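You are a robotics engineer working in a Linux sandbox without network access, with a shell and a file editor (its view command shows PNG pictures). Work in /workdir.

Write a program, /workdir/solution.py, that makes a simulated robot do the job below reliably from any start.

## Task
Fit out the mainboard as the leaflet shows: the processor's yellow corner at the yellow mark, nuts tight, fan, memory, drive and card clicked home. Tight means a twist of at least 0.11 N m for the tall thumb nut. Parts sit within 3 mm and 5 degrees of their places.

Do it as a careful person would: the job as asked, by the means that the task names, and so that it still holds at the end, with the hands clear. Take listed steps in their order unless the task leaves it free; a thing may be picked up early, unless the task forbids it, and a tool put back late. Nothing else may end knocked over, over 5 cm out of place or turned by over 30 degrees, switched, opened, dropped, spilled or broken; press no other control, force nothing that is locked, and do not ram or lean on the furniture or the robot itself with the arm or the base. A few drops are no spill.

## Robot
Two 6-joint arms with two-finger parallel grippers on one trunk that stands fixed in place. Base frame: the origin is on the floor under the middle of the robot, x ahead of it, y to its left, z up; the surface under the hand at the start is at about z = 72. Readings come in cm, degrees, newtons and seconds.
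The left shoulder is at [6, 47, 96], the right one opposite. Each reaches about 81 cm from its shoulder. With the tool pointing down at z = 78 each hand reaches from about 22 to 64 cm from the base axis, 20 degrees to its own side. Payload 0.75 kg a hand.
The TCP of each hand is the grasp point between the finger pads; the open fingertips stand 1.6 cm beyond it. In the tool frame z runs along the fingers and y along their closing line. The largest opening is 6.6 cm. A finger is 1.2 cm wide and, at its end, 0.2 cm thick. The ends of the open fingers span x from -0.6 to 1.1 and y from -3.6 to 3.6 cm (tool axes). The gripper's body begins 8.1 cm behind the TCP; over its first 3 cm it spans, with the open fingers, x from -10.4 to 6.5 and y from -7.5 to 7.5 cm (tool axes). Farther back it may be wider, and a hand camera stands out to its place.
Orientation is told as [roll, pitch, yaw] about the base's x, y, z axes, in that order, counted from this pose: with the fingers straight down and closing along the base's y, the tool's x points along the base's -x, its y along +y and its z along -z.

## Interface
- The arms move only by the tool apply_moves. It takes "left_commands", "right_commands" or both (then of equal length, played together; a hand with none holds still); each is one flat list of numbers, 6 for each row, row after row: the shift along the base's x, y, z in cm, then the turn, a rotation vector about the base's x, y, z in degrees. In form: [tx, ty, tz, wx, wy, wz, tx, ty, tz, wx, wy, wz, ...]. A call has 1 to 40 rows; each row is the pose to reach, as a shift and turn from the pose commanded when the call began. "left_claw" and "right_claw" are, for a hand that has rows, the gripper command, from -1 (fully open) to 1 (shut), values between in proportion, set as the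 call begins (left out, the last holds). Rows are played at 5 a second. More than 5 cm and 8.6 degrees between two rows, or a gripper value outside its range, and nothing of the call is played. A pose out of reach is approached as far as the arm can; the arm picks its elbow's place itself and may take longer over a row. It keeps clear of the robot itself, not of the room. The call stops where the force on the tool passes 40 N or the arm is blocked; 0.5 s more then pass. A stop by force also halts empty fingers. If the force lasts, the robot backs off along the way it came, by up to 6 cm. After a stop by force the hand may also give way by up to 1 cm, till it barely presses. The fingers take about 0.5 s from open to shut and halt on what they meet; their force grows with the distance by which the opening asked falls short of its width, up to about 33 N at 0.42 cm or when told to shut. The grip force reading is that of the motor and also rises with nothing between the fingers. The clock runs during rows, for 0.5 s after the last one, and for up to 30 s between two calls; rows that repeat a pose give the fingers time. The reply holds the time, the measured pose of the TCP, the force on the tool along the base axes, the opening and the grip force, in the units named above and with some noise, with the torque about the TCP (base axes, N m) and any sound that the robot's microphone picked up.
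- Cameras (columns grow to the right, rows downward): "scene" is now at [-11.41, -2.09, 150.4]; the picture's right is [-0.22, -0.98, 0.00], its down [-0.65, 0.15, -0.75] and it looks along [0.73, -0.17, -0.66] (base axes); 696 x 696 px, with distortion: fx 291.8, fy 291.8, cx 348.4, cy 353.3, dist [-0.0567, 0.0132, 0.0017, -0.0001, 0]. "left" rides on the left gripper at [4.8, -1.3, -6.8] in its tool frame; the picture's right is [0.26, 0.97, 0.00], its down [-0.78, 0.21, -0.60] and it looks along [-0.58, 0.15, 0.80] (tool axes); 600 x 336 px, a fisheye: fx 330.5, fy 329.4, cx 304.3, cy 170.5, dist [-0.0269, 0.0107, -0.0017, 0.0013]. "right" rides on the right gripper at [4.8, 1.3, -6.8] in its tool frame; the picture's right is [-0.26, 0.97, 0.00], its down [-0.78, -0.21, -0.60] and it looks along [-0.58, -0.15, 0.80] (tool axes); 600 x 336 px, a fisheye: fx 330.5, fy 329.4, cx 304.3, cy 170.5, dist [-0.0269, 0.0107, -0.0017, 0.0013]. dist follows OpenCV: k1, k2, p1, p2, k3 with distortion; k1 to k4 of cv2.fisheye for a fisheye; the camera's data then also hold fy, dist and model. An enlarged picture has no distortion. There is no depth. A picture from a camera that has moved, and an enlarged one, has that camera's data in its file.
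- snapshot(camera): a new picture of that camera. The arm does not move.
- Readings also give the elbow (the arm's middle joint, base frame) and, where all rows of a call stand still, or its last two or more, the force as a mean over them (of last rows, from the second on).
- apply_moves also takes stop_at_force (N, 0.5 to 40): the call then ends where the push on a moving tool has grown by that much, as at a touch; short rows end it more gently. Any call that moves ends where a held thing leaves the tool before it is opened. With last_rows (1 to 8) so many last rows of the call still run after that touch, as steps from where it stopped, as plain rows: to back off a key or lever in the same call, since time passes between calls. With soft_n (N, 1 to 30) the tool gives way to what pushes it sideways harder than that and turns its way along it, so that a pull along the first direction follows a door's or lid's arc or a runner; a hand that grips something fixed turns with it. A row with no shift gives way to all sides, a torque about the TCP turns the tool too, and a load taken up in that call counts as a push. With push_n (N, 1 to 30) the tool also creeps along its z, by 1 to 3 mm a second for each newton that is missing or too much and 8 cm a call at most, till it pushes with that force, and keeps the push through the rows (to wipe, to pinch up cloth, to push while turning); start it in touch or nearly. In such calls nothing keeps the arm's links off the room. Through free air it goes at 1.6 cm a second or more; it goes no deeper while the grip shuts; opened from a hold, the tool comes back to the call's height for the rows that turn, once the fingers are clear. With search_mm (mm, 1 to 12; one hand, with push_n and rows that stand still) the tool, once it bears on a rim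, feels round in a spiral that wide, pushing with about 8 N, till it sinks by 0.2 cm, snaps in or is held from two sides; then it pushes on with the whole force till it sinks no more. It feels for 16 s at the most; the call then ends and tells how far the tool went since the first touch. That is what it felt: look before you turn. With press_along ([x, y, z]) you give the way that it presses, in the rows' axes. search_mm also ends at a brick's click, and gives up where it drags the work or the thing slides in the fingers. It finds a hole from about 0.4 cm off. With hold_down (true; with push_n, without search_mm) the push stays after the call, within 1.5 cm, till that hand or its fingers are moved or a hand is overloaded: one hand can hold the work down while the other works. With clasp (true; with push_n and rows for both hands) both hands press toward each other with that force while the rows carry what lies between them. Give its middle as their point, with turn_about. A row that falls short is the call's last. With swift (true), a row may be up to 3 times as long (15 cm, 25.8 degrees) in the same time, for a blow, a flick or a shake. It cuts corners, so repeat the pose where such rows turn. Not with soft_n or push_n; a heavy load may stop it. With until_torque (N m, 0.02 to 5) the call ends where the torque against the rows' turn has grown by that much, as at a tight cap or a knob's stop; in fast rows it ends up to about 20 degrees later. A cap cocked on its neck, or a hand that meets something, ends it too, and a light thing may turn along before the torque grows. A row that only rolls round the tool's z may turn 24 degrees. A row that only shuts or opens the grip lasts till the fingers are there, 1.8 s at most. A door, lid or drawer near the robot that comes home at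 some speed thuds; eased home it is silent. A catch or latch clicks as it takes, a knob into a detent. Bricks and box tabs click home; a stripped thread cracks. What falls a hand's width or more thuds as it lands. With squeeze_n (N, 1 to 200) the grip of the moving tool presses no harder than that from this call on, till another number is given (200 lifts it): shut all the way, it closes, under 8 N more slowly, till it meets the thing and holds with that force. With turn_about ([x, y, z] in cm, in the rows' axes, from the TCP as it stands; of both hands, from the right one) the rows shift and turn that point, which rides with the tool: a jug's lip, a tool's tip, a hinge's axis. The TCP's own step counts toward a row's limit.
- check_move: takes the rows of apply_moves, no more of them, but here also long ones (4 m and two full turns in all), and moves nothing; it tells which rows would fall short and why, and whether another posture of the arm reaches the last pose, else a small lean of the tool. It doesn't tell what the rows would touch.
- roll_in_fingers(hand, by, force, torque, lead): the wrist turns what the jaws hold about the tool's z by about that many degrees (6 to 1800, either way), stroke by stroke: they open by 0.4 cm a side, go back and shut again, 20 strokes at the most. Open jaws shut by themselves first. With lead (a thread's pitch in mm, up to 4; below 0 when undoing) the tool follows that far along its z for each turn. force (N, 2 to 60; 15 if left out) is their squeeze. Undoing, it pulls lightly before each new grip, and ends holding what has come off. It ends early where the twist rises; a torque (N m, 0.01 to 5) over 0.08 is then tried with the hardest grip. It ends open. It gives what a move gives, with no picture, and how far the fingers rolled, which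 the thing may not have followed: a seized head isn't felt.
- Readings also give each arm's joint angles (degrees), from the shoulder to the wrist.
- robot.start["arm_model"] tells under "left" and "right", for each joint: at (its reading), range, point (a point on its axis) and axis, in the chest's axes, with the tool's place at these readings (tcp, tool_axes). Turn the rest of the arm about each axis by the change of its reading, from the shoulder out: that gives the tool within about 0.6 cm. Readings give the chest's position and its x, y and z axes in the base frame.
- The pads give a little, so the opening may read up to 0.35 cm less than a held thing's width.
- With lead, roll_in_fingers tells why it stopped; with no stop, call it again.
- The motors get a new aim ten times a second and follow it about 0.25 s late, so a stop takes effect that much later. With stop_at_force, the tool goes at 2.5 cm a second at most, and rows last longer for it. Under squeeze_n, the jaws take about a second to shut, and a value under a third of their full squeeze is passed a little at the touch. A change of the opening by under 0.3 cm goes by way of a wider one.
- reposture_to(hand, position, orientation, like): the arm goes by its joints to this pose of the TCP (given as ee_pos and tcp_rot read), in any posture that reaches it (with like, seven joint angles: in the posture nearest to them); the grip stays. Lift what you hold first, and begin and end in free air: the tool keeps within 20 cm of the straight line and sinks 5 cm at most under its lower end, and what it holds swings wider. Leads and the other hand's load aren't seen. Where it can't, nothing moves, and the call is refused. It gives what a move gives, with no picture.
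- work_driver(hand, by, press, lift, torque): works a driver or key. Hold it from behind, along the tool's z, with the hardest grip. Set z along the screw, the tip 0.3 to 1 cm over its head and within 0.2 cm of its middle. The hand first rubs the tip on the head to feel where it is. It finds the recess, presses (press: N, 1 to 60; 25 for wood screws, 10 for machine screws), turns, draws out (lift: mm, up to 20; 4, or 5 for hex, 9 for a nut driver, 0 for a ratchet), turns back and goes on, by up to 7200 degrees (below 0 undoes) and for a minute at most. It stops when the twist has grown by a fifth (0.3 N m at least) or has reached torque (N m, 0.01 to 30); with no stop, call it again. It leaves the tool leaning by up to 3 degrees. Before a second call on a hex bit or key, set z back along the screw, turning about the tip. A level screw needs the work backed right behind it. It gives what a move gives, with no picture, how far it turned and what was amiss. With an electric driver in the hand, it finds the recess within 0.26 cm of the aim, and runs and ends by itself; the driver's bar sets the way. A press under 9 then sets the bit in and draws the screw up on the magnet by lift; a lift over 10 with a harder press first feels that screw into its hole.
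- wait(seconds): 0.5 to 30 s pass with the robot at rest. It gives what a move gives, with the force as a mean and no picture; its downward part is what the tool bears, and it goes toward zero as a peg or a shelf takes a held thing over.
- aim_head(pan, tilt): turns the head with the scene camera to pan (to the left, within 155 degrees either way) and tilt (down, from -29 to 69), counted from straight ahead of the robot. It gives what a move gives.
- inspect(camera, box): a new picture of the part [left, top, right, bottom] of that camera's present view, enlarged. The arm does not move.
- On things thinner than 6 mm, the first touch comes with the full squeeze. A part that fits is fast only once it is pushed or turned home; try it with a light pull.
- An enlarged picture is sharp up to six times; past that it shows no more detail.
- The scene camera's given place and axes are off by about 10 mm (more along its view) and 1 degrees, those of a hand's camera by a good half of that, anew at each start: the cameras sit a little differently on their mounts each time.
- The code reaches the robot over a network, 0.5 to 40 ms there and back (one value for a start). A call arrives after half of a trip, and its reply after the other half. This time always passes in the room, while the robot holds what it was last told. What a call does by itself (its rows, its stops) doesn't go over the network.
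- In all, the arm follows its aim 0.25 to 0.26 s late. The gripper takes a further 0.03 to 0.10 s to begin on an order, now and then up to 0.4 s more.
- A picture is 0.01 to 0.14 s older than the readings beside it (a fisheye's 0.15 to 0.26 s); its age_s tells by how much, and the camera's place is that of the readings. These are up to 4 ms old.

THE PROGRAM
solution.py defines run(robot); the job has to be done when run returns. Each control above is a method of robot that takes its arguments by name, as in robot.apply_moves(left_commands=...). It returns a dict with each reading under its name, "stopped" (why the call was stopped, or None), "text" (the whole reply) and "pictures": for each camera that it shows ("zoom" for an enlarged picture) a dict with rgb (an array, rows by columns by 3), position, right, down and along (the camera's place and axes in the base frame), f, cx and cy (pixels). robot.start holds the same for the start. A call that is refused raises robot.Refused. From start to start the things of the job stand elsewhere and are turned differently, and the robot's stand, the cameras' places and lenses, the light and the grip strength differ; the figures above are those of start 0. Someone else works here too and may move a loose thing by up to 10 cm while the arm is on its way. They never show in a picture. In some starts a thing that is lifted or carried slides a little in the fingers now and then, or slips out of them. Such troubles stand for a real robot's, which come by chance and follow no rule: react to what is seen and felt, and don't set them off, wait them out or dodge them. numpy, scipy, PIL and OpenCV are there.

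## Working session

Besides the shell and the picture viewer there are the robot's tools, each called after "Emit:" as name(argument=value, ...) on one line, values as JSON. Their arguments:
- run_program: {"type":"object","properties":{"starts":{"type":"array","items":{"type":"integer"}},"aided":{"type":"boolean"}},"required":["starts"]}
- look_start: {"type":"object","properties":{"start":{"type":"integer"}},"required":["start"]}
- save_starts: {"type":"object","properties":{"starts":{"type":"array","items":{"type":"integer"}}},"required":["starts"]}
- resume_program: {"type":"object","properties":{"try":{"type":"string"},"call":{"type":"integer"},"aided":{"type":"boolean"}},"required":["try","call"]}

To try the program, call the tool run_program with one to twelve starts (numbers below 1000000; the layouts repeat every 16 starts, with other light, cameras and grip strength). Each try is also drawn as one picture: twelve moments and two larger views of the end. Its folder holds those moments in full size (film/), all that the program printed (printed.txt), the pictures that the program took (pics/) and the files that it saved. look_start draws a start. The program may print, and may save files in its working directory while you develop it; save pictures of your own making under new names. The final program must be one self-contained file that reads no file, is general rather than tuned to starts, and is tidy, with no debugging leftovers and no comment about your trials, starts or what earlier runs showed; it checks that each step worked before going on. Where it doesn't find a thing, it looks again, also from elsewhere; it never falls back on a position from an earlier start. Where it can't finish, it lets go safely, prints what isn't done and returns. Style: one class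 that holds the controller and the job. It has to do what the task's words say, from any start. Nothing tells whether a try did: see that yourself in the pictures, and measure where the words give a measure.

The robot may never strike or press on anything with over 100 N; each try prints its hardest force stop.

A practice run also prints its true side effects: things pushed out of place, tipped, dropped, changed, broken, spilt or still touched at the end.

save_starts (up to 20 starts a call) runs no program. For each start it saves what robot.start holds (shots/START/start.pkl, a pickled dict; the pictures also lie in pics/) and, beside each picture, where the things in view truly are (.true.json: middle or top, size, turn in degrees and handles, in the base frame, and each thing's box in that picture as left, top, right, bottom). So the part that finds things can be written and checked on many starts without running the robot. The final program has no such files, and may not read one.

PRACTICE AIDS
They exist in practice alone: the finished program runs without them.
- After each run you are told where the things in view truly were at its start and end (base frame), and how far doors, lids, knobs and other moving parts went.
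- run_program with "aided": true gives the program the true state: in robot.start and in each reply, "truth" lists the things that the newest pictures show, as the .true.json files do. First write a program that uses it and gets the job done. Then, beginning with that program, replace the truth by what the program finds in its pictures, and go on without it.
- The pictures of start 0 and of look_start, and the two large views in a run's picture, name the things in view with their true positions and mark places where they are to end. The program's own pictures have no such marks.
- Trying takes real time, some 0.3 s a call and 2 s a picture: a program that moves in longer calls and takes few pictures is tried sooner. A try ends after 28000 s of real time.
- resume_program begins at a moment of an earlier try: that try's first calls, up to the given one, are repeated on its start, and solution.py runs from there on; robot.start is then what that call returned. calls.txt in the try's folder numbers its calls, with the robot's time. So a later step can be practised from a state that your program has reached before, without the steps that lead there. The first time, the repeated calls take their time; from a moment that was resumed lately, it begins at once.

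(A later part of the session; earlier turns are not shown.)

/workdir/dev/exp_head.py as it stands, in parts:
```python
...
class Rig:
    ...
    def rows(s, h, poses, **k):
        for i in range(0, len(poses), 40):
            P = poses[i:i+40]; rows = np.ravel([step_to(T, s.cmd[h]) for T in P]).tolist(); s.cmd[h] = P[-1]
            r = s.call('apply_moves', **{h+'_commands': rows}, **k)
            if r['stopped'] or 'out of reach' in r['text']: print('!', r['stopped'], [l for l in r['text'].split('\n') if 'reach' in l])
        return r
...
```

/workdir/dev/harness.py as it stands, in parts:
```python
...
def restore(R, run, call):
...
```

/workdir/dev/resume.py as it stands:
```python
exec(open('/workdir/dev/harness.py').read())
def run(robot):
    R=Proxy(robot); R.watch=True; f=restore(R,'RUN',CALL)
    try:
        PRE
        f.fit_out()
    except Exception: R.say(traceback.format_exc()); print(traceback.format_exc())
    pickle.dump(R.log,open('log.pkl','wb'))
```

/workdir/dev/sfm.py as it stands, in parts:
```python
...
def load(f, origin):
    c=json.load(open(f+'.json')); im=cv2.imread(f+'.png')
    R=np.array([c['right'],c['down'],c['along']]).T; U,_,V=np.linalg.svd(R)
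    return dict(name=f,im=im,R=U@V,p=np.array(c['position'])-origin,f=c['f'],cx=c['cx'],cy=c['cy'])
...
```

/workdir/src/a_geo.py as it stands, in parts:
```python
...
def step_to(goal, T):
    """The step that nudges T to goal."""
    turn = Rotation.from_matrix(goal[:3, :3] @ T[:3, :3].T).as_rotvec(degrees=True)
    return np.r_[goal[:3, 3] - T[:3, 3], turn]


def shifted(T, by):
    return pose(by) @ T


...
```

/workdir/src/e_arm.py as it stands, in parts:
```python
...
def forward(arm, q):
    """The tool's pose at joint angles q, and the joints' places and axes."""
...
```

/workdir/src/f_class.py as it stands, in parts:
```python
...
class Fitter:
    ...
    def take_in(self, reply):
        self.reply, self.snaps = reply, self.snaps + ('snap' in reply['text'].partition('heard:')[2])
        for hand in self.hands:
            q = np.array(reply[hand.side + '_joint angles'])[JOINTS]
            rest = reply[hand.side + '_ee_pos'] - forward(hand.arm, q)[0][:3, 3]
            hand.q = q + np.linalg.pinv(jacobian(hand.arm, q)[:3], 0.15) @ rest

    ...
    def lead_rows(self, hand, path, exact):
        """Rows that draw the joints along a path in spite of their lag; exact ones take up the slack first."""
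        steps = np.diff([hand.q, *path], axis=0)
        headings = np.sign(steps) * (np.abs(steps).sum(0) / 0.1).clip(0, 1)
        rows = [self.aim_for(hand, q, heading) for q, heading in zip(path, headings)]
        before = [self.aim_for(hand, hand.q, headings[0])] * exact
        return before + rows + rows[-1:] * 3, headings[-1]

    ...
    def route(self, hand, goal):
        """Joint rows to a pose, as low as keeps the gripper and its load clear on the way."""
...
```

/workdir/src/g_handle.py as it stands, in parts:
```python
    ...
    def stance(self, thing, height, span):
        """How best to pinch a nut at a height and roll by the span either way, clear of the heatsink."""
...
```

```bash
cd /workdir; cat runs/036_start3/log.txt | grep -v "    follow" | cut -c1-300
```

```text
[126 251s] stance 161 left [ 90  30 264] 5.5 [42. 48. 71. 31. 42. 10.]
[126 251s] stance 70 left [ 90  30 180] 6.7 [ 42.  48.  71.  31.  42. -74.]
[126 251s] stance 40 left [90 30  0] 8.4 [ 42.  48.  71.  31.  42. 106.]
[126 251s] stance 20 left [ 90  30 180] 12.1 [ 42.  48.  71.  31.  42. -74.]
[128 257s] learn 0.7 2916 [-0.02  0.05 -0.12  0.1   0.06  0.22]
[132 267s] stroke 321 twist 0.072 astray [ 0.05 -0.03  0.12] [-0.31 -0.03 -0.13] [-0.01 -0.02  0.  ] 1.61 23.0 
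[135 275s] stroke 321 twist 0.13 astray [0.19 0.05 0.21] [ 0.13 -0.09  0.03] [-0.14 -0.19  0.  ] 1.89 22.6 
[138 283s] stroke 321 twist 0.13 astray [-0.07 -0.2   0.01] [0.11 0.02 0.11] [-0.1  -0.25  0.  ] 1.88 22.2 
[141 291s] stroke 321 twist 0.02 astray [-0.09 -0.16 -0.1 ] [0.07 0.   0.05] [-0.09 -0.24  0.  ] 1.89 22.7 
[144 299s] stroke 321 twist 0.072 astray [-0.07 -0.15 -0.09] [0.04 0.02 0.04] [-0.07 -0.22  0.  ] 1.93 23.1 
[147 307s] stroke 321 twist 0.059 astray [-0.1  -0.16 -0.06] [-0.01  0.02  0.01] [-0.06 -0.19  0.  ] 1.91 23.2 
[150 315s] stroke 321 twist 0.104 astray [-0.08 -0.12  0.02] [-0.04 -0.   -0.05] [-0.06 -0.17  0.  ] 1.88 23.0 
[152 318s] stance 20 left [ 90  30 168] 12.4 [ 42.  49.  72.  31.  41. -86.]
[154 322s] learn 0.7 2331 [-0.17  0.11  0.02  0.04  0.65 -0.28]
[159 328s] stroke 40 twist 0.221 astray [-0.02 -0.05 -0.07] [0.16 0.09 0.06] [-0.04 -0.    0.  ] 1.57 22.9 ([45.8, 2.4, 78.5], -99.0)
[163 331s] stroke 40 twist 0.264 astray [ 0.01 -0.08 -0.1 ] [0.08 0.1  0.07] [-0.06 -0.05  0.  ] 1.58 23.5 ([45.8, 2.5, 78.5], -132.0)
[167 334s] stroke 40 twist 0.225 astray [-0.07 -0.07 -0.06] [ 0.07 -0.01  0.08] [-0.12 -0.06  0.  ] 1.58 23.4 ([45.8, 2.5, 78.5], -164.0)
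[171 337s] stroke 40 twist 0.233 astray [-0.12 -0.03 -0.08] [ 0.06 -0.04  0.07] [-0.11 -0.09  0.  ] 1.56 23.5 ([45.8, 2.5, 78.5], 168.0)
[173 341s] checkpoint nut
[173 341s] PLAN nut left 2.5 pitch -25 0 skew 0.0 True False
[175 349s] sight nut False [(0.81, 0.42), (0.81, 0.41)] 242 [-0.02 -0.05 -0.05 -0.01 -0.44 -0.04]
[177 351s] sight nut False [(0.75, 0.44), (0.75, 0.45)] 402 [-0.03 -0.04  0.14  0.49 -0.06 -0.25]
[178 354s] at grasp [ 0.03 -0.12 -0.05  0.   -0.04 -0.12]
[179 355s] gap 1.48 23.6
[181 357s] sight nut False [(0.7, 0.32), (0.7, 0.32)] 367 [ 0.05 -0.    0.01 -0.38 -1.28 -0.45]
[183 364s] learn 0.85 4769 [-0.09  0.22  0.08  0.41 -0.06  0.69]
[183 364s] sight nut True [(0.65, 0.12), (0.65, 0.12)] 372 [-0.01  0.03  0.    0.02 -0.13 -0.59]
[185 367s] learn 0.84 3987 [-0.01  0.02 -0.01 -0.14  0.12 -0.17]
[185 367s] sight nut True [(0.65, 0.14), (0.65, 0.14)] 371 [0.   0.   0.   0.06 0.03 0.26]
[185 367s] settled [ 0.   -0.02  0.09 -0.11  0.26 -0.37]
[185 367s] checkpoint lined
[186 370s] down 1 [-0.04  0.01  0.08 -0.25  0.03  0.14] [-8.1, 9.7, 5.0]
[188 371s] learn 0.82 3624 [ 0.03 -0.01  0.09 -0.15  0.05 -0.02]
[188 371s] sight nut True [(0.64, 0.17), (0.64, 0.17)] 330 [ 0.03 -0.04 -0.01 -0.18 -0.14 -0.06]
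[188 371s] sits [ 0.03 -0.04 -0.05  0.34 -0.11 -0.17]
[192 376s] learn 0.82 3553 [-0.03  0.05 -0.16 -0.    0.1   0.09]
[192 376s] sight nut True [(0.69, 0.21), (0.69, 0.21)] 367 [-0.02  0.1  -0.11  0.32  0.14 -0.07]
[192 376s] sits [-0.    0.04 -0.04  0.74  0.1  -0.27]
[192 376s] checkpoint screw
[192 376s] stance 161 right [225   9 180] 3.6 [46. 51. 60. -1. 63.  0.]
[192 376s] stance 70 right [225   9 180] 4.8 [46. 51. 60. -1. 63.  0.]
[192 376s] stance 40 right [225   9 180] 6.4 [46. 51. 60. -1. 63.  0.]
[192 376s] stance 20 right [225   9 180] 10.2 [46. 51. 60. -1. 63.  0.]
[193 383s] MISHAP row 24 steps farther than a row can; nothing moved
[194 384s] took over [-0.02 -0.35  0.03 -0.02  0.1   0.  ]
[197 387s] learn 0.8 6584 [0.06 0.02 0.13 0.16 0.07 0.92]
[197 387s] sight nut True [(0.0, 0.0), (0.0, 0.0)] 0 [0. 0. 0. 0. 0. 0.]
[197 387s] Traceback (most recent call last):
  File "solution.py", line 6, in run
    kind=f.kinds[2]; checkpoint(f,'nut'); thing=f.install(kind,kind.places[1]); checkpoint(f,'screw'); f.screw_down(thing)
                                                                                                       ~~~~~~~~~~~~^^^^^^^
  File "fitter", line 786, in screw_down
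  File "fitter", line 522, in sight
RuntimeError: the nut isn't where it was
```

```bash
cd /workdir; tail -8 runs/036_start3/calls.txt; export OMP_NUM_THREADS=1 OPENBLAS_NUM_THREADS=1; cat > dev/t42.py <<'E'
exec(open('/workdir/dev/harness.py').read())
os.chdir('/tmp')
R=Record(n=0,now=0,say=print)
f=restore(R,'036',192); t=f.move.thing; t.pose=shifted(t.pose,-.43*Z)
s=f.stance(t,3.2,161); h=s.hand; h.gap=2.3
L=pickle.load(open('/workdir/runs/036_start3/log.pkl','rb'))
f.take_in(L[193-127][2])
p=f.route(h,shifted(s.pose,3*Z)); rows,_=f.lead_rows(h,p,False)
P=[h.aim]+[forward(h.arm,q)[0] for q in rows]
for i,(a,b) in enumerate(zip(P,P[1:])): d=step_to(b,a); print(i+1,np.linalg.norm(d[:3]).round(1),np.linalg.norm(d[3:]).round(1),rows[i])
print(h.lag)
E
python dev/t42.py
```

```text
190 374.2 s apply_moves
191 376.2 s apply_moves
192 376.2 s inspect
193 383.1 s apply_moves
194 384.0 s reposture_to
195 384.9 s apply_moves
196 386.6 s apply_moves
197 386.6 s inspect
stance 161 right [225   9 180] 3.6 [46. 51. 60. -1. 63.  0.]
1 2.3 2.2 [ -2.16 -33.64 127.42  -0.37  86.73  -2.88]
2 1.5 0.0 [ -2.16 -33.95 124.75  -0.37  89.72  -2.87]
3 3.0 3.3 [  0.51 -26.88 118.96  -0.39  90.55  -2.7 ]
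4 3.0 2.6 [  3.18 -22.51 113.18  -0.4   91.39  -2.53]
5 3.0 2.6 [  5.85 -18.14 107.4   -0.41  92.23  -2.36]
6 3.0 2.6 [  8.52 -13.76 101.62  -0.43  93.07  -2.18]
7 3.0 2.6 [11.19 -9.39 95.83 -0.44 93.91 -2.01]
8 2.9 2.6 [13.85 -5.02 90.05 -0.46 94.74 -1.84]
9 2.9 2.6 [16.52 -0.65 84.27 -0.47 95.58 -1.67]
10 3.0 2.6 [19.19  3.73 78.49 -0.48 96.42 -1.5 ]
11 3.0 2.6 [21.86  8.1  72.71 -0.5  97.26 -1.32]
12 3.0 2.6 [24.53 12.48 66.92 -0.51 98.09 -1.15]
13 3.0 2.6 [27.2  16.85 61.14 -0.53 98.93 -0.98]
14 3.0 2.6 [29.87 21.23 55.36 -0.54 99.77 -0.81]
15 3.0 2.6 [ 32.54  25.61  49.58  -0.56 100.61  -0.64]
16 3.0 2.5 [ 35.21  29.99  43.8   -0.57 101.45  -0.47]
17 3.1 2.5 [ 37.87  34.37  38.02  -0.58 102.28  -0.29]
18 3.1 2.5 [ 40.54  38.75  32.24  -0.6  103.12  -0.12]
19 3.1 2.5 [ 43.21  43.13  26.46  -0.61 103.96   0.05]
20 3.1 2.5 [ 45.88  47.52  20.68  -0.63 104.8    0.22]
21 0.3 2.4 [45.56 40.92 33.35 -0.54 96.29  0.24]
22 2.4 0.0 [45.56 39.62 40.31 -0.54 90.63  0.26]
23 2.4 0.1 [45.55 39.31 45.39 -0.62 85.86  0.27]
24 5.0 2.7 [45.55 42.31 49.32 -0.63 81.62  0.28]
25 2.4 0.0 [45.55 43.09 52.42 -0.63 77.75  0.29]
26 2.4 0.0 [45.55 44.24 54.84 -0.63 74.18  0.3 ]
27 2.4 0.0 [45.55 45.71 56.68 -0.63 70.87  0.31]
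28 2.4 0.0 [45.55 47.48 57.98 -0.64 67.8   0.32]
29 0.0 0.0 [45.55 47.48 57.98 -0.64 67.8   0.32]
30 0.0 0.0 [45.55 47.48 57.98 -0.64 67.8   0.32]
31 0.0 0.0 [45.55 47.48 57.98 -0.64 67.8   0.32]
[ 0.02 -1.13 -0.06 -0.08  0.14  0.12  0.16  1.35  0.3   0.04  0.16  0.1   4.33  0.  ]
```

```bash
cd /workdir; ls; wc -l src/*; cat solution.py; cat tools/ed.py; cat tools/res.sh; cat dev/harness.py
```

```text
dev
pics
runs
shots
solution.py
src
start0
tools
view
   73 src/a_geo.py
  129 src/b_solids.py
  143 src/c_models.py
  288 src/d_vision.py
   60 src/e_arm.py
   60 src/e_parts.py
  399 src/f_class.py
  457 src/g_handle.py
 1609 total
exec(open('/workdir/dev/harness.py').read())
def run(robot):
    R=Proxy(robot); R.watch=True; f=self=restore(R,'031',126); thing=f.move.thing
    try:
        f.least_lean=30; f.screw_down(thing); f.least_lean=0
        kind=f.kinds[2]; checkpoint(f,'nut'); thing=f.install(kind,kind.places[1]); checkpoint(f,'screw'); f.screw_down(thing)
    except Exception: R.say(traceback.format_exc()); print(traceback.format_exc())
    pickle.dump(R.log,open('log.pkl','wb'))
def sub(f,a,b,n=1):
    s=open(f).read(); assert s.count(a)>=1,(f,a); open(f,'w').write(s.replace(a,b) if n==0 else s.replace(a,b,n))
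A,B,C,D,EA,EP,F,G=['/workdir/src/'+x+'.py' for x in ('a_geo','b_solids','c_models','d_vision','e_arm','e_parts','f_class','g_handle')]
H='/workdir/dev/harness.py'
#!/bin/bash
# res.sh run call [pre]
python - "$@" <<'P'
import sys
s=open('/workdir/dev/resume.py').read().replace('RUN',sys.argv[1]).replace('CALL',sys.argv[2]).replace('PRE',sys.argv[3] if len(sys.argv)>3 else 'pass')
open('/workdir/solution.py','w').write(s)
P
exec(open('/workdir/dev/lib.py').read())
exec(compile(''.join(open(f).read() for f in sorted(glob.glob('/workdir/src/[f-y]_*.py'))), 'fitter', 'exec'))
import traceback
class Proxy:
    def __init__(s, robot):
        s.robot, s.start, s.Refused, s.log, s.n = robot, robot.start, robot.Refused, [], 0
        s.file = open('log.txt', 'w'); s.t0 = time.time(); s.now = robot.start.get('time_s', 0)
    def say(s, *a): print(f'[{s.n} {s.now:.0f}s]', *a, file=s.file, flush=True)
    def __getattr__(s, name):
        def call(**k):
            r = getattr(s.robot, name)(**k); s.n += 1; s.now = r.get('time_s', s.now)
            s.log.append((name, k, {a: b for a, b in r.items() if a != 'pictures'}))
            if name not in ('snapshot', 'inspect'):
                odd = [l for l in r['text'].split('\n') if not l.startswith(('time_s', 'left_', 'right_', 'chest', 'head pan', 'left joints allow', 'right joints allow'))]
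                odd = [l.replace('(the readings are from after the stop); the commanded pose is now the measured one', '') for l in odd if l and not l.startswith('stops so far')]
                if odd: s.say(name, odd)
            return r
        return call
def truth_things(f, truth):
    b = np.array([t['centre'] for t in truth if t['name'] == 'test mainboard'][0]); B = pose([b[0], b[1], 72])
    return B, [(KIND[t['name']], inv(B) @ true_pose(t), t) for t in truth if t['name'] in KIND]
def _say(self, *a): self.robot.say(*a)
def _show(self, view, thing=None, T=None, prior=None):
    v = Record(**vars(view) | dict(rgb=cv2.imencode('.png', view.rgb.astype(np.uint8))[1], blurred={}, jaws=None))
    pickle.dump((v, thing and thing.kind.name, T, prior, [(t.kind.name, self.pose_of(t)) for t in self.things if t is not thing], [(self.tool(h), self.opening(h), h.held is thing) for h in self.hands if h.camera.pose is view.pose]), open(f'view_{self.robot.n:04d}.pkl', 'wb'))
    things = [(self.board, np.eye(4))] + ([(thing.form, T)] if thing is not None else []) + ([view.jaws] if view.jaws else [])
    cv2.imwrite(f'ov_{self.robot.n:04d}.jpg', overlay(view, things, self.in_the_way(view, thing)[:-1] + self.bench[1:], s=1, count=400), [1, 92])
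Fitter.say, Fitter.show = _say, _show
def _nut_truth(self, thing):
    if not getattr(self.robot, 'watch', False): return ''
    x = [x for x in self.robot.snapshot(camera=self.move.hand.side)['truth'] if x['name'] == 'tall thumb nut']
    p = place(inv(self.base), thing.pose[:3, 3]); a = min(x, key=lambda a: np.linalg.norm(np.array(a['centre']) - p), default=None)
    return a and (a['centre'], a['yaw'])
Fitter.nut_truth = _nut_truth
def checkpoint(f, name=''):
    class Pk(pickle.Pickler):
        def persistent_id(s, o):
            for k in f.kinds:
                if o is k: return ('kind', k.name)
                if o is k.form: return ('form', k.name)
    d = {k: v for k, v in f.__dict__.items() if k not in ('robot', 'bench', 'room', 'board', 'kit', 'kinds')}
    for v in [f.scene] + [h.camera for h in f.hands]: v.blurred = {}; v.rgb = np.zeros(v.rgb.shape, np.uint8)
    d['reply'] = {k: v for k, v in f.reply.items() if k != 'pictures'}
    import gzip
    with gzip.open(f'state_{f.robot.n}.pkl', 'wb') as o: Pk(o).dump(d)
    f.say('checkpoint', name)
def restore(R, run, call):
    import gzip
    f = Fitter.__new__(Fitter); f.kinds = parts(); K = {k.name: k for k in f.kinds}
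    class Up(pickle.Unpickler):
        def persistent_load(s, p): return K[p[1]] if p[0] == 'kind' else K[p[1]].form
    f.__dict__.update(Up(gzip.open(glob.glob(f'/workdir/runs/{run}*/state_{call}.pkl')[0], 'rb')).load())
    f.robot = R; R.n = call; R.now = f.reply['time_s']
    f.board, f.kit, f.room = shape(mainboard()), shape(kit_board()), shape(surroundings(), 50); f.bench = [(f.board, np.eye(4)), (f.kit, np.eye(4))]
    return f
def aided_start(R):
    f = Fitter(R); B, TH = truth_things(f, R.start['truth']); f.base = inv(B)
    for k, T, t in TH: next(x for x in f.things if x.kind.name == k and x.pose is None).pose = T
    return f
```

```bash
cd /workdir; cat src/a_*.py src/b_*.py
```

```text
from types import SimpleNamespace as Record

import cv2
import numpy as np
from scipy.spatial import ConvexHull
from scipy.spatial.transform import Rotation

# ---------------------------------------------------------------- poses (4 x 4, cm)

X, Y, Z = np.eye(3)
DEG = np.pi / 180


def pose(at=(0, 0, 0), turn=(0, 0, 0)):
    """A pose from a place and a rotation, given as a matrix or as a rotation vector in degrees."""
    turn = np.array(turn, float)
    T = np.eye(4)
    T[:3, :3] = turn if turn.ndim == 2 else Rotation.from_rotvec(turn, degrees=True).as_matrix()
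    T[:3, 3] = at
    return T


def offset(step):
    return pose(step[:3], step[3:])


def inv(T):
    return np.linalg.inv(T)


def unit(v):
    return v / (np.linalg.norm(v, axis=-1, keepdims=True) + 1e-12)


def place(T, points):
    return np.asarray(points, float) @ T[:3, :3].T + T[:3, 3]


def nudge(T, step):
    """T shifted by step[:3] and turned about its own origin by step[3:] (degrees), in the outer axes."""
    moved = pose(turn=step[3:]) @ T
    moved[..., :3, 3] = T[..., :3, 3] + step[:3]
    return moved


def step_to(goal, T):
    """The step that nudges T to goal."""
    turn = Rotation.from_matrix(goal[:3, :3] @ T[:3, :3].T).as_rotvec(degrees=True)
    return np.r_[goal[:3, 3] - T[:3, 3], turn]


def shifted(T, by):
    return pose(by) @ T


def spread(shift, turn):
    """The covariance of a step, from standard deviations in cm and degrees."""
    return np.diag(np.r_[np.broadcast_to(shift, 3), np.broadcast_to(turn, 3)].astype(float) ** 2)


def cross_matrix(v):
    return np.cross(np.asarray(v)[..., None, :], -np.eye(3))


def lever(offset):
    """Turns a step about one point into the same motion as a step about a point offset from it."""
    return np.block([[np.eye(3), -DEG * cross_matrix(offset)], [np.zeros((3, 3)), np.eye(3)]])


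def spread_about(pivot, T, axes, shift, turn):
    """The covariance of steps of T when it may shift along the axes of another pose, and turn about them at a pivot."""
    carry = lever(T[:3, 3] - pivot) @ np.kron(np.eye(2), axes[:3, :3])
    return carry @ spread(shift, turn) @ carry.T

# ---------------------------------------------------------------- shapes made of convex solids

FACES = 26


def box(x, y, z, colour):
    """A box between the given limits; a single number stands for plus and minus that."""
    x, y, z = [(-v, v) if np.isscalar(v) else v for v in (x, y, z)]
    return np.array([[a, b, c] for a in x for b in y for c in z], float), colour


def prism(outline, z, colour):
    return np.array([[a, b, c] for a, b in outline for c in z], float), colour


def disc(radius, z, colour, sides=FACES - 2):
    angles = np.arange(sides) * 2 * np.pi / sides
    return prism(radius * np.c_[np.cos(angles), np.sin(angles)], z, colour)


def moved(solids, at=(0, 0, 0), turn=(0, 0, 0)):
    T = pose(at, turn)
    return [(place(T, corners), colour) for corners, colour in solids]


def copies(solids, places):
    return [s for at in places for s in moved(solids, (*at, 0))]


def shape(solids, spacing=0.05):
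    """Prepares solids for ray casting (face planes) and for fitting (points along their edges)."""
    planes, edges, first = [], [], 0
    for corners, _ in solids:
        hull = ConvexHull(corners)
        faces = hull.equations[np.unique(hull.equations.round(5), axis=0, return_index=True)[1]]
        planes.append(np.r_[faces, np.repeat(faces[:1], FACES - len(faces), 0)])
        for f, others in enumerate(hull.neighbors):
            for k, g in enumerate(others):
                a, b = hull.equations[[f, g], :3]
                if g > f and a @ b < 0.9999:
                    edges.append([*(first + np.delete(hull.simplices[f], k)), *a, *b])
        first += len(corners)
    corners, edges = np.concatenate([c for c, _ in solids]), np.array(edges)
    ends = edges[:, :2].astype(int)
    run = corners[ends[:, 1]] - corners[ends[:, 0]]
    length = np.linalg.norm(run, axis=1)
    count = np.maximum(length / spacing, 1).astype(int) * (length > 0.03)
    edge = np.repeat(np.arange(len(edges)), count)
    part = (np.arange(len(edge)) - (np.cumsum(count) - count)[edge] + 0.5) / count[edge]
    low, high = (np.array([pick(c, 0) for c, _ in solids]) for pick in (np.min, np.max))
    centre = (low.min(0) + high.max(0)) / 2
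    radius = np.linalg.norm(corners - centre, axis=1).max()
    return Record(planes=np.array(planes), colours=np.array([c for _, c in solids], float), low=low, high=high,
                  centre=centre, radius=radius, grain=max(radius / 14, 0.25),
                  solids=[c for c, _ in solids], corners=corners, points=corners[ends[edge, 0]] + part[:, None] * run[edge],
                  ends=ends[edge], part=part,  #DEV
                  along=unit(run)[edge], weight=(length / np.maximum(count, 1))[edge],
                  normals=edges[edge, 2:].reshape(-1, 2, 3))


def cast(form, eye, rays):
    """Where rays from eye first meet a shape: the multiple of each ray, the solid and the face's normal."""
    rays32 = np.where(np.abs(rays) < 1e-9, 1e-9, rays).astype(np.float32)
    near, far = np.zeros((len(rays), len(form.low)), np.float32), np.float32(np.inf)
    for k in range(3):
        a, b = ((side[:, k] - eye[k]).astype(np.float32) / rays32[:, k, None] for side in (form.low, form.high))
        near, far = np.maximum(near, np.minimum(a, b)), np.minimum(far, np.maximum(a, b))
    ray, solid = np.nonzero(near <= far + 1e-5)
    slope = np.einsum('pfk,pk->pf', form.planes[solid, :, :3], rays[ray])
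    slope[np.abs(slope) < 1e-12] = 1e-12
    reach = -(form.planes[..., :3] @ eye + form.planes[..., 3])[solid] / slope
    entry = np.where(slope < 0, reach, -np.inf)
    face, depth = entry.argmax(1), entry.max(1)
    hit = np.flatnonzero((depth > 0) & (depth <= np.where(slope > 0, reach, np.inf).min(1)))
    hit = hit[np.argsort(-depth[hit])]
    out = Record(depth=np.full(len(rays), np.inf), solid=np.full(len(rays), -1), normal=np.zeros((len(rays), 3)))
    out.depth[ray[hit]], out.solid[ray[hit]] = depth[hit], solid[hit]
    out.normal[ray[hit]] = form.planes[solid[hit], face[hit], :3]
    return out


def distance(form, T, points, wide=1.0):
    """How near the points come to the boxes round a shape's solids; level distances count `wide` times less."""
    points = place(inv(T), points)
    scale = np.where(np.abs(T[2, :3]) > 0.7, 1, 1 / wide)
    points = points[(np.maximum(form.low.min(0) - points, points - form.high.max(0)) * scale).max(1) < 3]
    out = np.maximum(form.low - points[:, None], points[:, None] - form.high) * scale
    return np.min(np.linalg.norm(out.clip(0), axis=2) + out.max(2).clip(None, 0), initial=3)


def apart(form, T, points):
    """The least by which the points lie outside a shape's solids."""
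    return (form.planes[..., :3] @ place(inv(T), points).T + form.planes[..., 3:]).max(1).min()


def skin(form):
    """Points on the box round a shape, about a centimetre apart along its edges."""
    low, high = form.low.min(0), form.high.max(0)
    grid = np.stack(np.meshgrid(*(np.linspace(a, b, int(b - a) + 2) for a, b in zip(low, high))), -1).reshape(-1, 3)
    return grid[((grid == low) | (grid == high)).sum(1) > 1]


def height_map(things):
    """The heights of things (shape, pose) over the table, in cells of a millimetre."""
    heights = np.zeros((1200, 600), np.float32)
    for corners in sorted((place(T, c) for form, T in things for c in form.solids), key=lambda c: c[:, 2].max()):
        outline = cv2.convexHull((corners[:, :2] * 10 + (300, 600)).round().astype(np.int32))
        cv2.fillConvexPoly(heights, outline, float(corners[:, 2].max()))
    return heights


def height_at(heights, points):
    cells = (points[..., :2] * 10 + (300, 600)).round().astype(int)
    return heights[cells[..., 1].clip(0, 1199), cells[..., 0].clip(0, 599)]


def lower_along(form, T, ray, heights):
    """T moved along a ray to the nearest place where the shape rests on the heights."""
    corners = place(T, form.corners)
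    low, high = corners.min(0), corners.max(0)
    eye = (low + high) / 2 - 500 * Z
    rays = np.stack(np.meshgrid(*(np.arange(a, b, 0.15) for a, b in zip(low[:2], high[:2])), low[2]), -1).reshape(-1, 3) - eye
    depth = cast(form, place(inv(T), eye), rays @ T[:3, :3]).depth
    under = eye + (rays * depth.clip(0, 9)[:, None])[np.isfinite(depth)]
    moves = np.arange(low[2] - 12, low[2] + 0.3, 0.03)[:, None] * ray / -ray[2]
    points = under + moves[:, None]
    free = np.percentile(points[..., 2] - height_at(heights, points), 1, axis=1) > 0
    return shifted(T, min(moves[:-1][free[:-1] & ~free[1:]], key=np.linalg.norm, default=np.zeros(3)))
```

```bash
cd /workdir; cat src/c_*.py
```

```text
# ---------------------------------------------------------------- the kit (cm; colours are RGB and 1 if matt, 0 if shiny)

GREEN, BLUE, BLACK, GREY = (35, 100, 65, 1), (85, 115, 150, 1), (35, 35, 35, 1), (85, 85, 85, 1)
WHITE, YELLOW, RED, METAL = (215, 212, 205, 1), (230, 175, 25, 1), (150, 35, 35, 1), (170, 170, 170, 0)
BRASS, NAVY, ORANGE, AZURE = (185, 160, 55, 1), (25, 55, 150, 1), (225, 145, 30, 1), (45, 115, 205, 1)
SCARLET, SLATE, ALLOY = (190, 50, 25, 1), (62, 62, 72, 1), (175, 175, 178, 1)

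TABLE, KIT_TOP, BOARD_TOP = 72, 1.2, 3.2
SOCKET, STUDS, CARD_SLOT, DRIVE_PORT = (2.6, 1.4), (3, 3.9), (-6.8, 3), (-8, -6)
MEMORY_SLOTS = (1.6, -6.8), (1.6, -9.2)
PEDESTAL, DRIVE_HOLDER, CARD_HOLDER = (-3.3, 19), (-7.8, -35), (4.25, -24.55)
STICK_HOLDERS = (-10.3, -23.5), (-5.3, -23.5)
CUPS = [(-10.8, 20 + 4.2 * k) for k in range(4)]
HOLDERS = np.array([*CUPS, *STICK_HOLDERS, DRIVE_HOLDER, CARD_HOLDER])
REGIONS = [np.array([-3, y, KIT_TOP]) for y in (0, 29, -29)]
TIP, OPEN = np.array([.36, 0, 1.5]), 6.6


def slot(half_length, half_width, height, lip, groove, colour):
    """A connector along x: two walls whose inner sides slope down to a groove."""
    wall = [(groove, 0), (half_width, 0), (half_width, height), (lip, height), (groove, height - 1.5 * (lip - groove))]
    wall = moved([prism(wall, (-half_length, half_length), colour)], turn=np.c_[Y, Z, X])
    ends = copies([box(0.08, groove, (0, height - 0.05), colour)], [(k * (half_length - 0.08), 0) for k in (1, -1)])
    return wall + moved(wall, turn=180 * Z) + ends


def corner_guides(outer, inner, start, z, colour):
    """Four angle pieces round a square."""
    pair = [box((start, outer), (inner, outer), z, colour), box((inner, outer), (start, inner), z, colour)]
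    return [s for k in range(4) for s in moved(pair, turn=90 * k * Z)]


def square(x, y):
    return [(a * x, b * y) for a in (1, -1) for b in (1, -1)]


def mainboard():
    """The mainboard on its tray; the origin is on the table under its middle."""
    stud = [disc(.355, (0, .96), METAL, 6), disc(.19, (.96, 2.2), METAL)]
    socket = [box(2.2, 2.2, (0, .41), BLACK), *corner_guides(2.2, 1.91, 1, (.41, .68), BLACK)]
    parts = moved(socket + copies(stud, square(*STUDS)), (*SOCKET, 0))
    parts += copies(slot(7, .41, .73, .21, .1, WHITE), MEMORY_SLOTS)
    parts += moved(slot(4.6, .41, .77, .23, .1, NAVY), (*CARD_SLOT, 0), 90 * Z)
    parts += moved(slot(1.09, .54, .76, .35, .22, SCARLET), (*DRIVE_PORT, 0), 90 * Z)
    parts += [prism([(-.65, 4.65), (.56, 4.65), (-.65, 3.44)], (0, .02), YELLOW)]
    parts += moved([disc(1.1, (0, .33), BLACK), disc(1, (.33, .41), METAL)], (-4, 5, 0))
    parts += [box((-4.9, -2.9), (-2.7, .3), (0, .7), METAL), box((.5, 5.5), (-11.3, -10.5), (0, 1), BLACK)]
    for x, y, half in ((-5, 9, .45), (-7.8, 9.8, .35), (-4, -4.5, .4), (-8.2, -3.6, .3), (-7, -9.5, .5)):
        parts += moved([box(half, half, (0, .1), BLACK)], (x, y, 0))
    parts += copies([box(.39, .39, (0, .58), GREY)], [(8.4, -1.9 + 1.25 * k) for k in range(7)])
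    parts += copies([disc(.3, (0, .79), (*BLACK[:3], 0))], [(-.8 + 1.3 * k, 7.9) for k in range(7)])
    parts += copies([disc(.29, (0, .12), METAL)], square(8.9, 10.8))
    for x, height in (((-2.4, -.4), 2.8), ((.5, 2.7), 1.4), ((3.3, 5.3), 2.6), ((5.9, 7.7), 2.8)):
        parts += [box(x, (9.2, 11.4), (0, height), METAL)]
    return [box(10.25, 12.25, (KIT_TOP, 1.9), GREY), box(9.55, 11.45, (BOARD_TOP - .16, BOARD_TOP), GREEN),
            *moved(parts, BOARD_TOP * Z)]


def kit_board():
    """The blue board with its holders, in the mainboard's frame."""
    holders = copies([disc(.89, (0, 1.2), BLACK)], CUPS) + copies([box(1.16, 1.16, (0, 1), BLACK)], [PEDESTAL])
    holders += copies([box(.9, 7.55, (0, .66), BLACK)], STICK_HOLDERS)
    holders += copies([box(.73, 1.66, (0, .66), BLACK)], [DRIVE_HOLDER])
    holders += copies([box(.92, 5.15, (0, .66), BLACK), box((-1.73, -.52), (-5.8, 4.2), (0, 1.15), BLACK)], [CARD_HOLDER])
    return [box((-14.3, 10.7), 39, (KIT_TOP - .01, KIT_TOP), BLUE), *moved(holders, KIT_TOP * Z)]


def processor():
    return [box(1.872, 1.872, (0, .17), (25, 80, 45, 1)), box(1.605, 1.605, (.17, .46), WHITE),
            prism([(-1.555, 1.555), (-.59, 1.555), (-1.555, .59)], (.46, .47), YELLOW)]


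def heatsink():
    plate, fins = .45, 2.42
    return [box(3.7, 4.7, (0, plate), (*ALLOY[:3], 0)), box(2.82, 2.82, (plate, fins), (105, 105, 105, 0)),
            *copies([disc(.29, (plate - .01, plate + .003), (*GREY[:3], 0))], square(*STUDS)),
            *corner_guides(2.82, 2.56, 1.75, (fins, 2.9), BLACK)]


def nut():
    return [disc(.45, (0, 2.5), (115, 100, 35, 1)), disc(.8, (2.5, 3.71), (140, 122, 45, 1)), disc(.71, (3.71, 3.8), BRASS),
            disc(.24, (3.79, 3.803), BLACK)]


def fan():
    frame = square(2.5, 2.28) + square(2.28, 2.5)
    return [prism(frame, (0, 1.5), WHITE), disc(2.36, (1.49, 1.502), (130, 128, 125, 0)),
            disc(.8, (1.49, 1.504), AZURE), *copies([disc(.2, (1.49, 1.503), BLACK)], square(2, 2))]


def stick():
    """A memory stick along x, its label at -x."""
    rib = [box(.195, .365, (2.93, 3.625), (45, 40, 42, 1))]
    return [box(6.65, .08, (0, .78), BLACK), box(6.57, .35, (.78, 3.61), RED), box((-6.16, -3.78), .365, (2.04, 3.625), WHITE),
            *copies(rib, [(-1.98 + .797 * k, 0) for k in range(11)])]


def drive():
    """The drive, its label toward -x."""
    return [box(.2, .9, (0, .78), BLACK), box(.4, 1.3, (.78, 3.6), AZURE), box(.41, 1.09, (1.27, 3.13), WHITE)]


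def card():
    """The graphics card: the origin is under the middle of its contacts, the bracket at +y, the fan toward -x."""
    rotor = [disc(2, (0, .01), (25, 25, 25, 0)), disc(.675, (0, .02), (130, 140, 155, 0))]
    return [box(.08, (-7.08, 7.9), (.65, 6.15), (42, 46, 42, 1)), box(.08, 4.25, (0, .65), (120, 95, 35, 0)),
            box((-1.46, -.08), (-6.6, 5.1), (1.27, 5.92), SLATE), box((-1.215, -.4), (-5.74, 4.12), (5.92, 5.93), ORANGE),
            box((-1.57, .18), (7.9, 8), (.4, 7), METAL), box((-.73, -.08), (6.68, 7.9), (2.79, 4), METAL),
            *moved(rotor, (-1.46, -1.19, 3.5), -90 * Y)]


def fingers(gap):
    """Both fingers, in the tool's frame."""
    tip = [(x, y, 1.5) for x in (-.14, .86) for y in (0, .17)]
    wedge = np.array(tip + [(x, y, -4) for x in (-2.15, 1.94) for y in (.57, 2.66)])
    root = box((-2.3, 1.93), (.61, 2.72), (-8.1, -4), BLACK)[0]
    bulge = place(pose((1.64, 0, -5), -90 * X), disc(1.09, (.61, 2.72), BLACK, 12)[0])
    return [((corners + gap / 2 * Y) * [1, side, 1], BLACK) for side in (1, -1) for corners in (wedge, root, bulge)]


def gripper(gap):
    """The fingers, and the body behind them with its camera and its motor."""
    return fingers(gap) + [box(3.3, 7.5, (-12, -8.1), BLACK), box((3.3, 6.6), 2.7, (-9.5, -6.3), BLACK),
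                           box((-10.6, -3.3), 2.5, (-15, -8.3), BLACK), box(4, 4, (-23, -12), BLACK)]


def surroundings():
    """The table, the bulk of the kit and the mainboard, and the leaflet and whatever else stands behind them."""
    return [box(90, 90, (-9, 0), WHITE), box((-14.3, 10.7), 39, (0, KIT_TOP), BLUE), box(9.55, 11.45, (0, BOARD_TOP), GREEN),
            box((16, 60), 90, (0, 9), WHITE), box((19, 60), 90, (9, 40), WHITE)]


def gripper_points(gap):
    """Points on the outside of a gripper, for collision checks."""
    finger = [(x + k * dx, gap / 2 + y + k * dy, 1.55 - k) for k in (0, .4, .8, 1.3, 2, 3, 4.2, 5.5)
              for x, dx in ((-.2, -.37), (.36, 0), (.92, .2)) for y, dy in ((0, .1), (.2, .45))]
    finger += [(x, gap / 2 + y, z) for x in (-2.3, 2.8) for y in (.6, 2.7) for z in (-5, -8)]
    body = [(x, y, z) for x in (-3.3, 0, 3.3) for y in np.linspace(-7.5, 7.5, 7) for z in (-8.1, -12)]
    body += [(x, y, z) for x in (4, 6.6) for y in (-2.7, 0, 2.7) for z in (-6.3, -9.5)]
    body += [(x, y, z) for x in (-6, -8.2, -10.6) for y in (-2.5, 0, 2.5) for z in (-8.3, -15)]
    body += [(x, y, -23) for x, y in square(4, 4)]
    return np.r_[finger, np.array(finger) * [1, -1, 1], body]
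```

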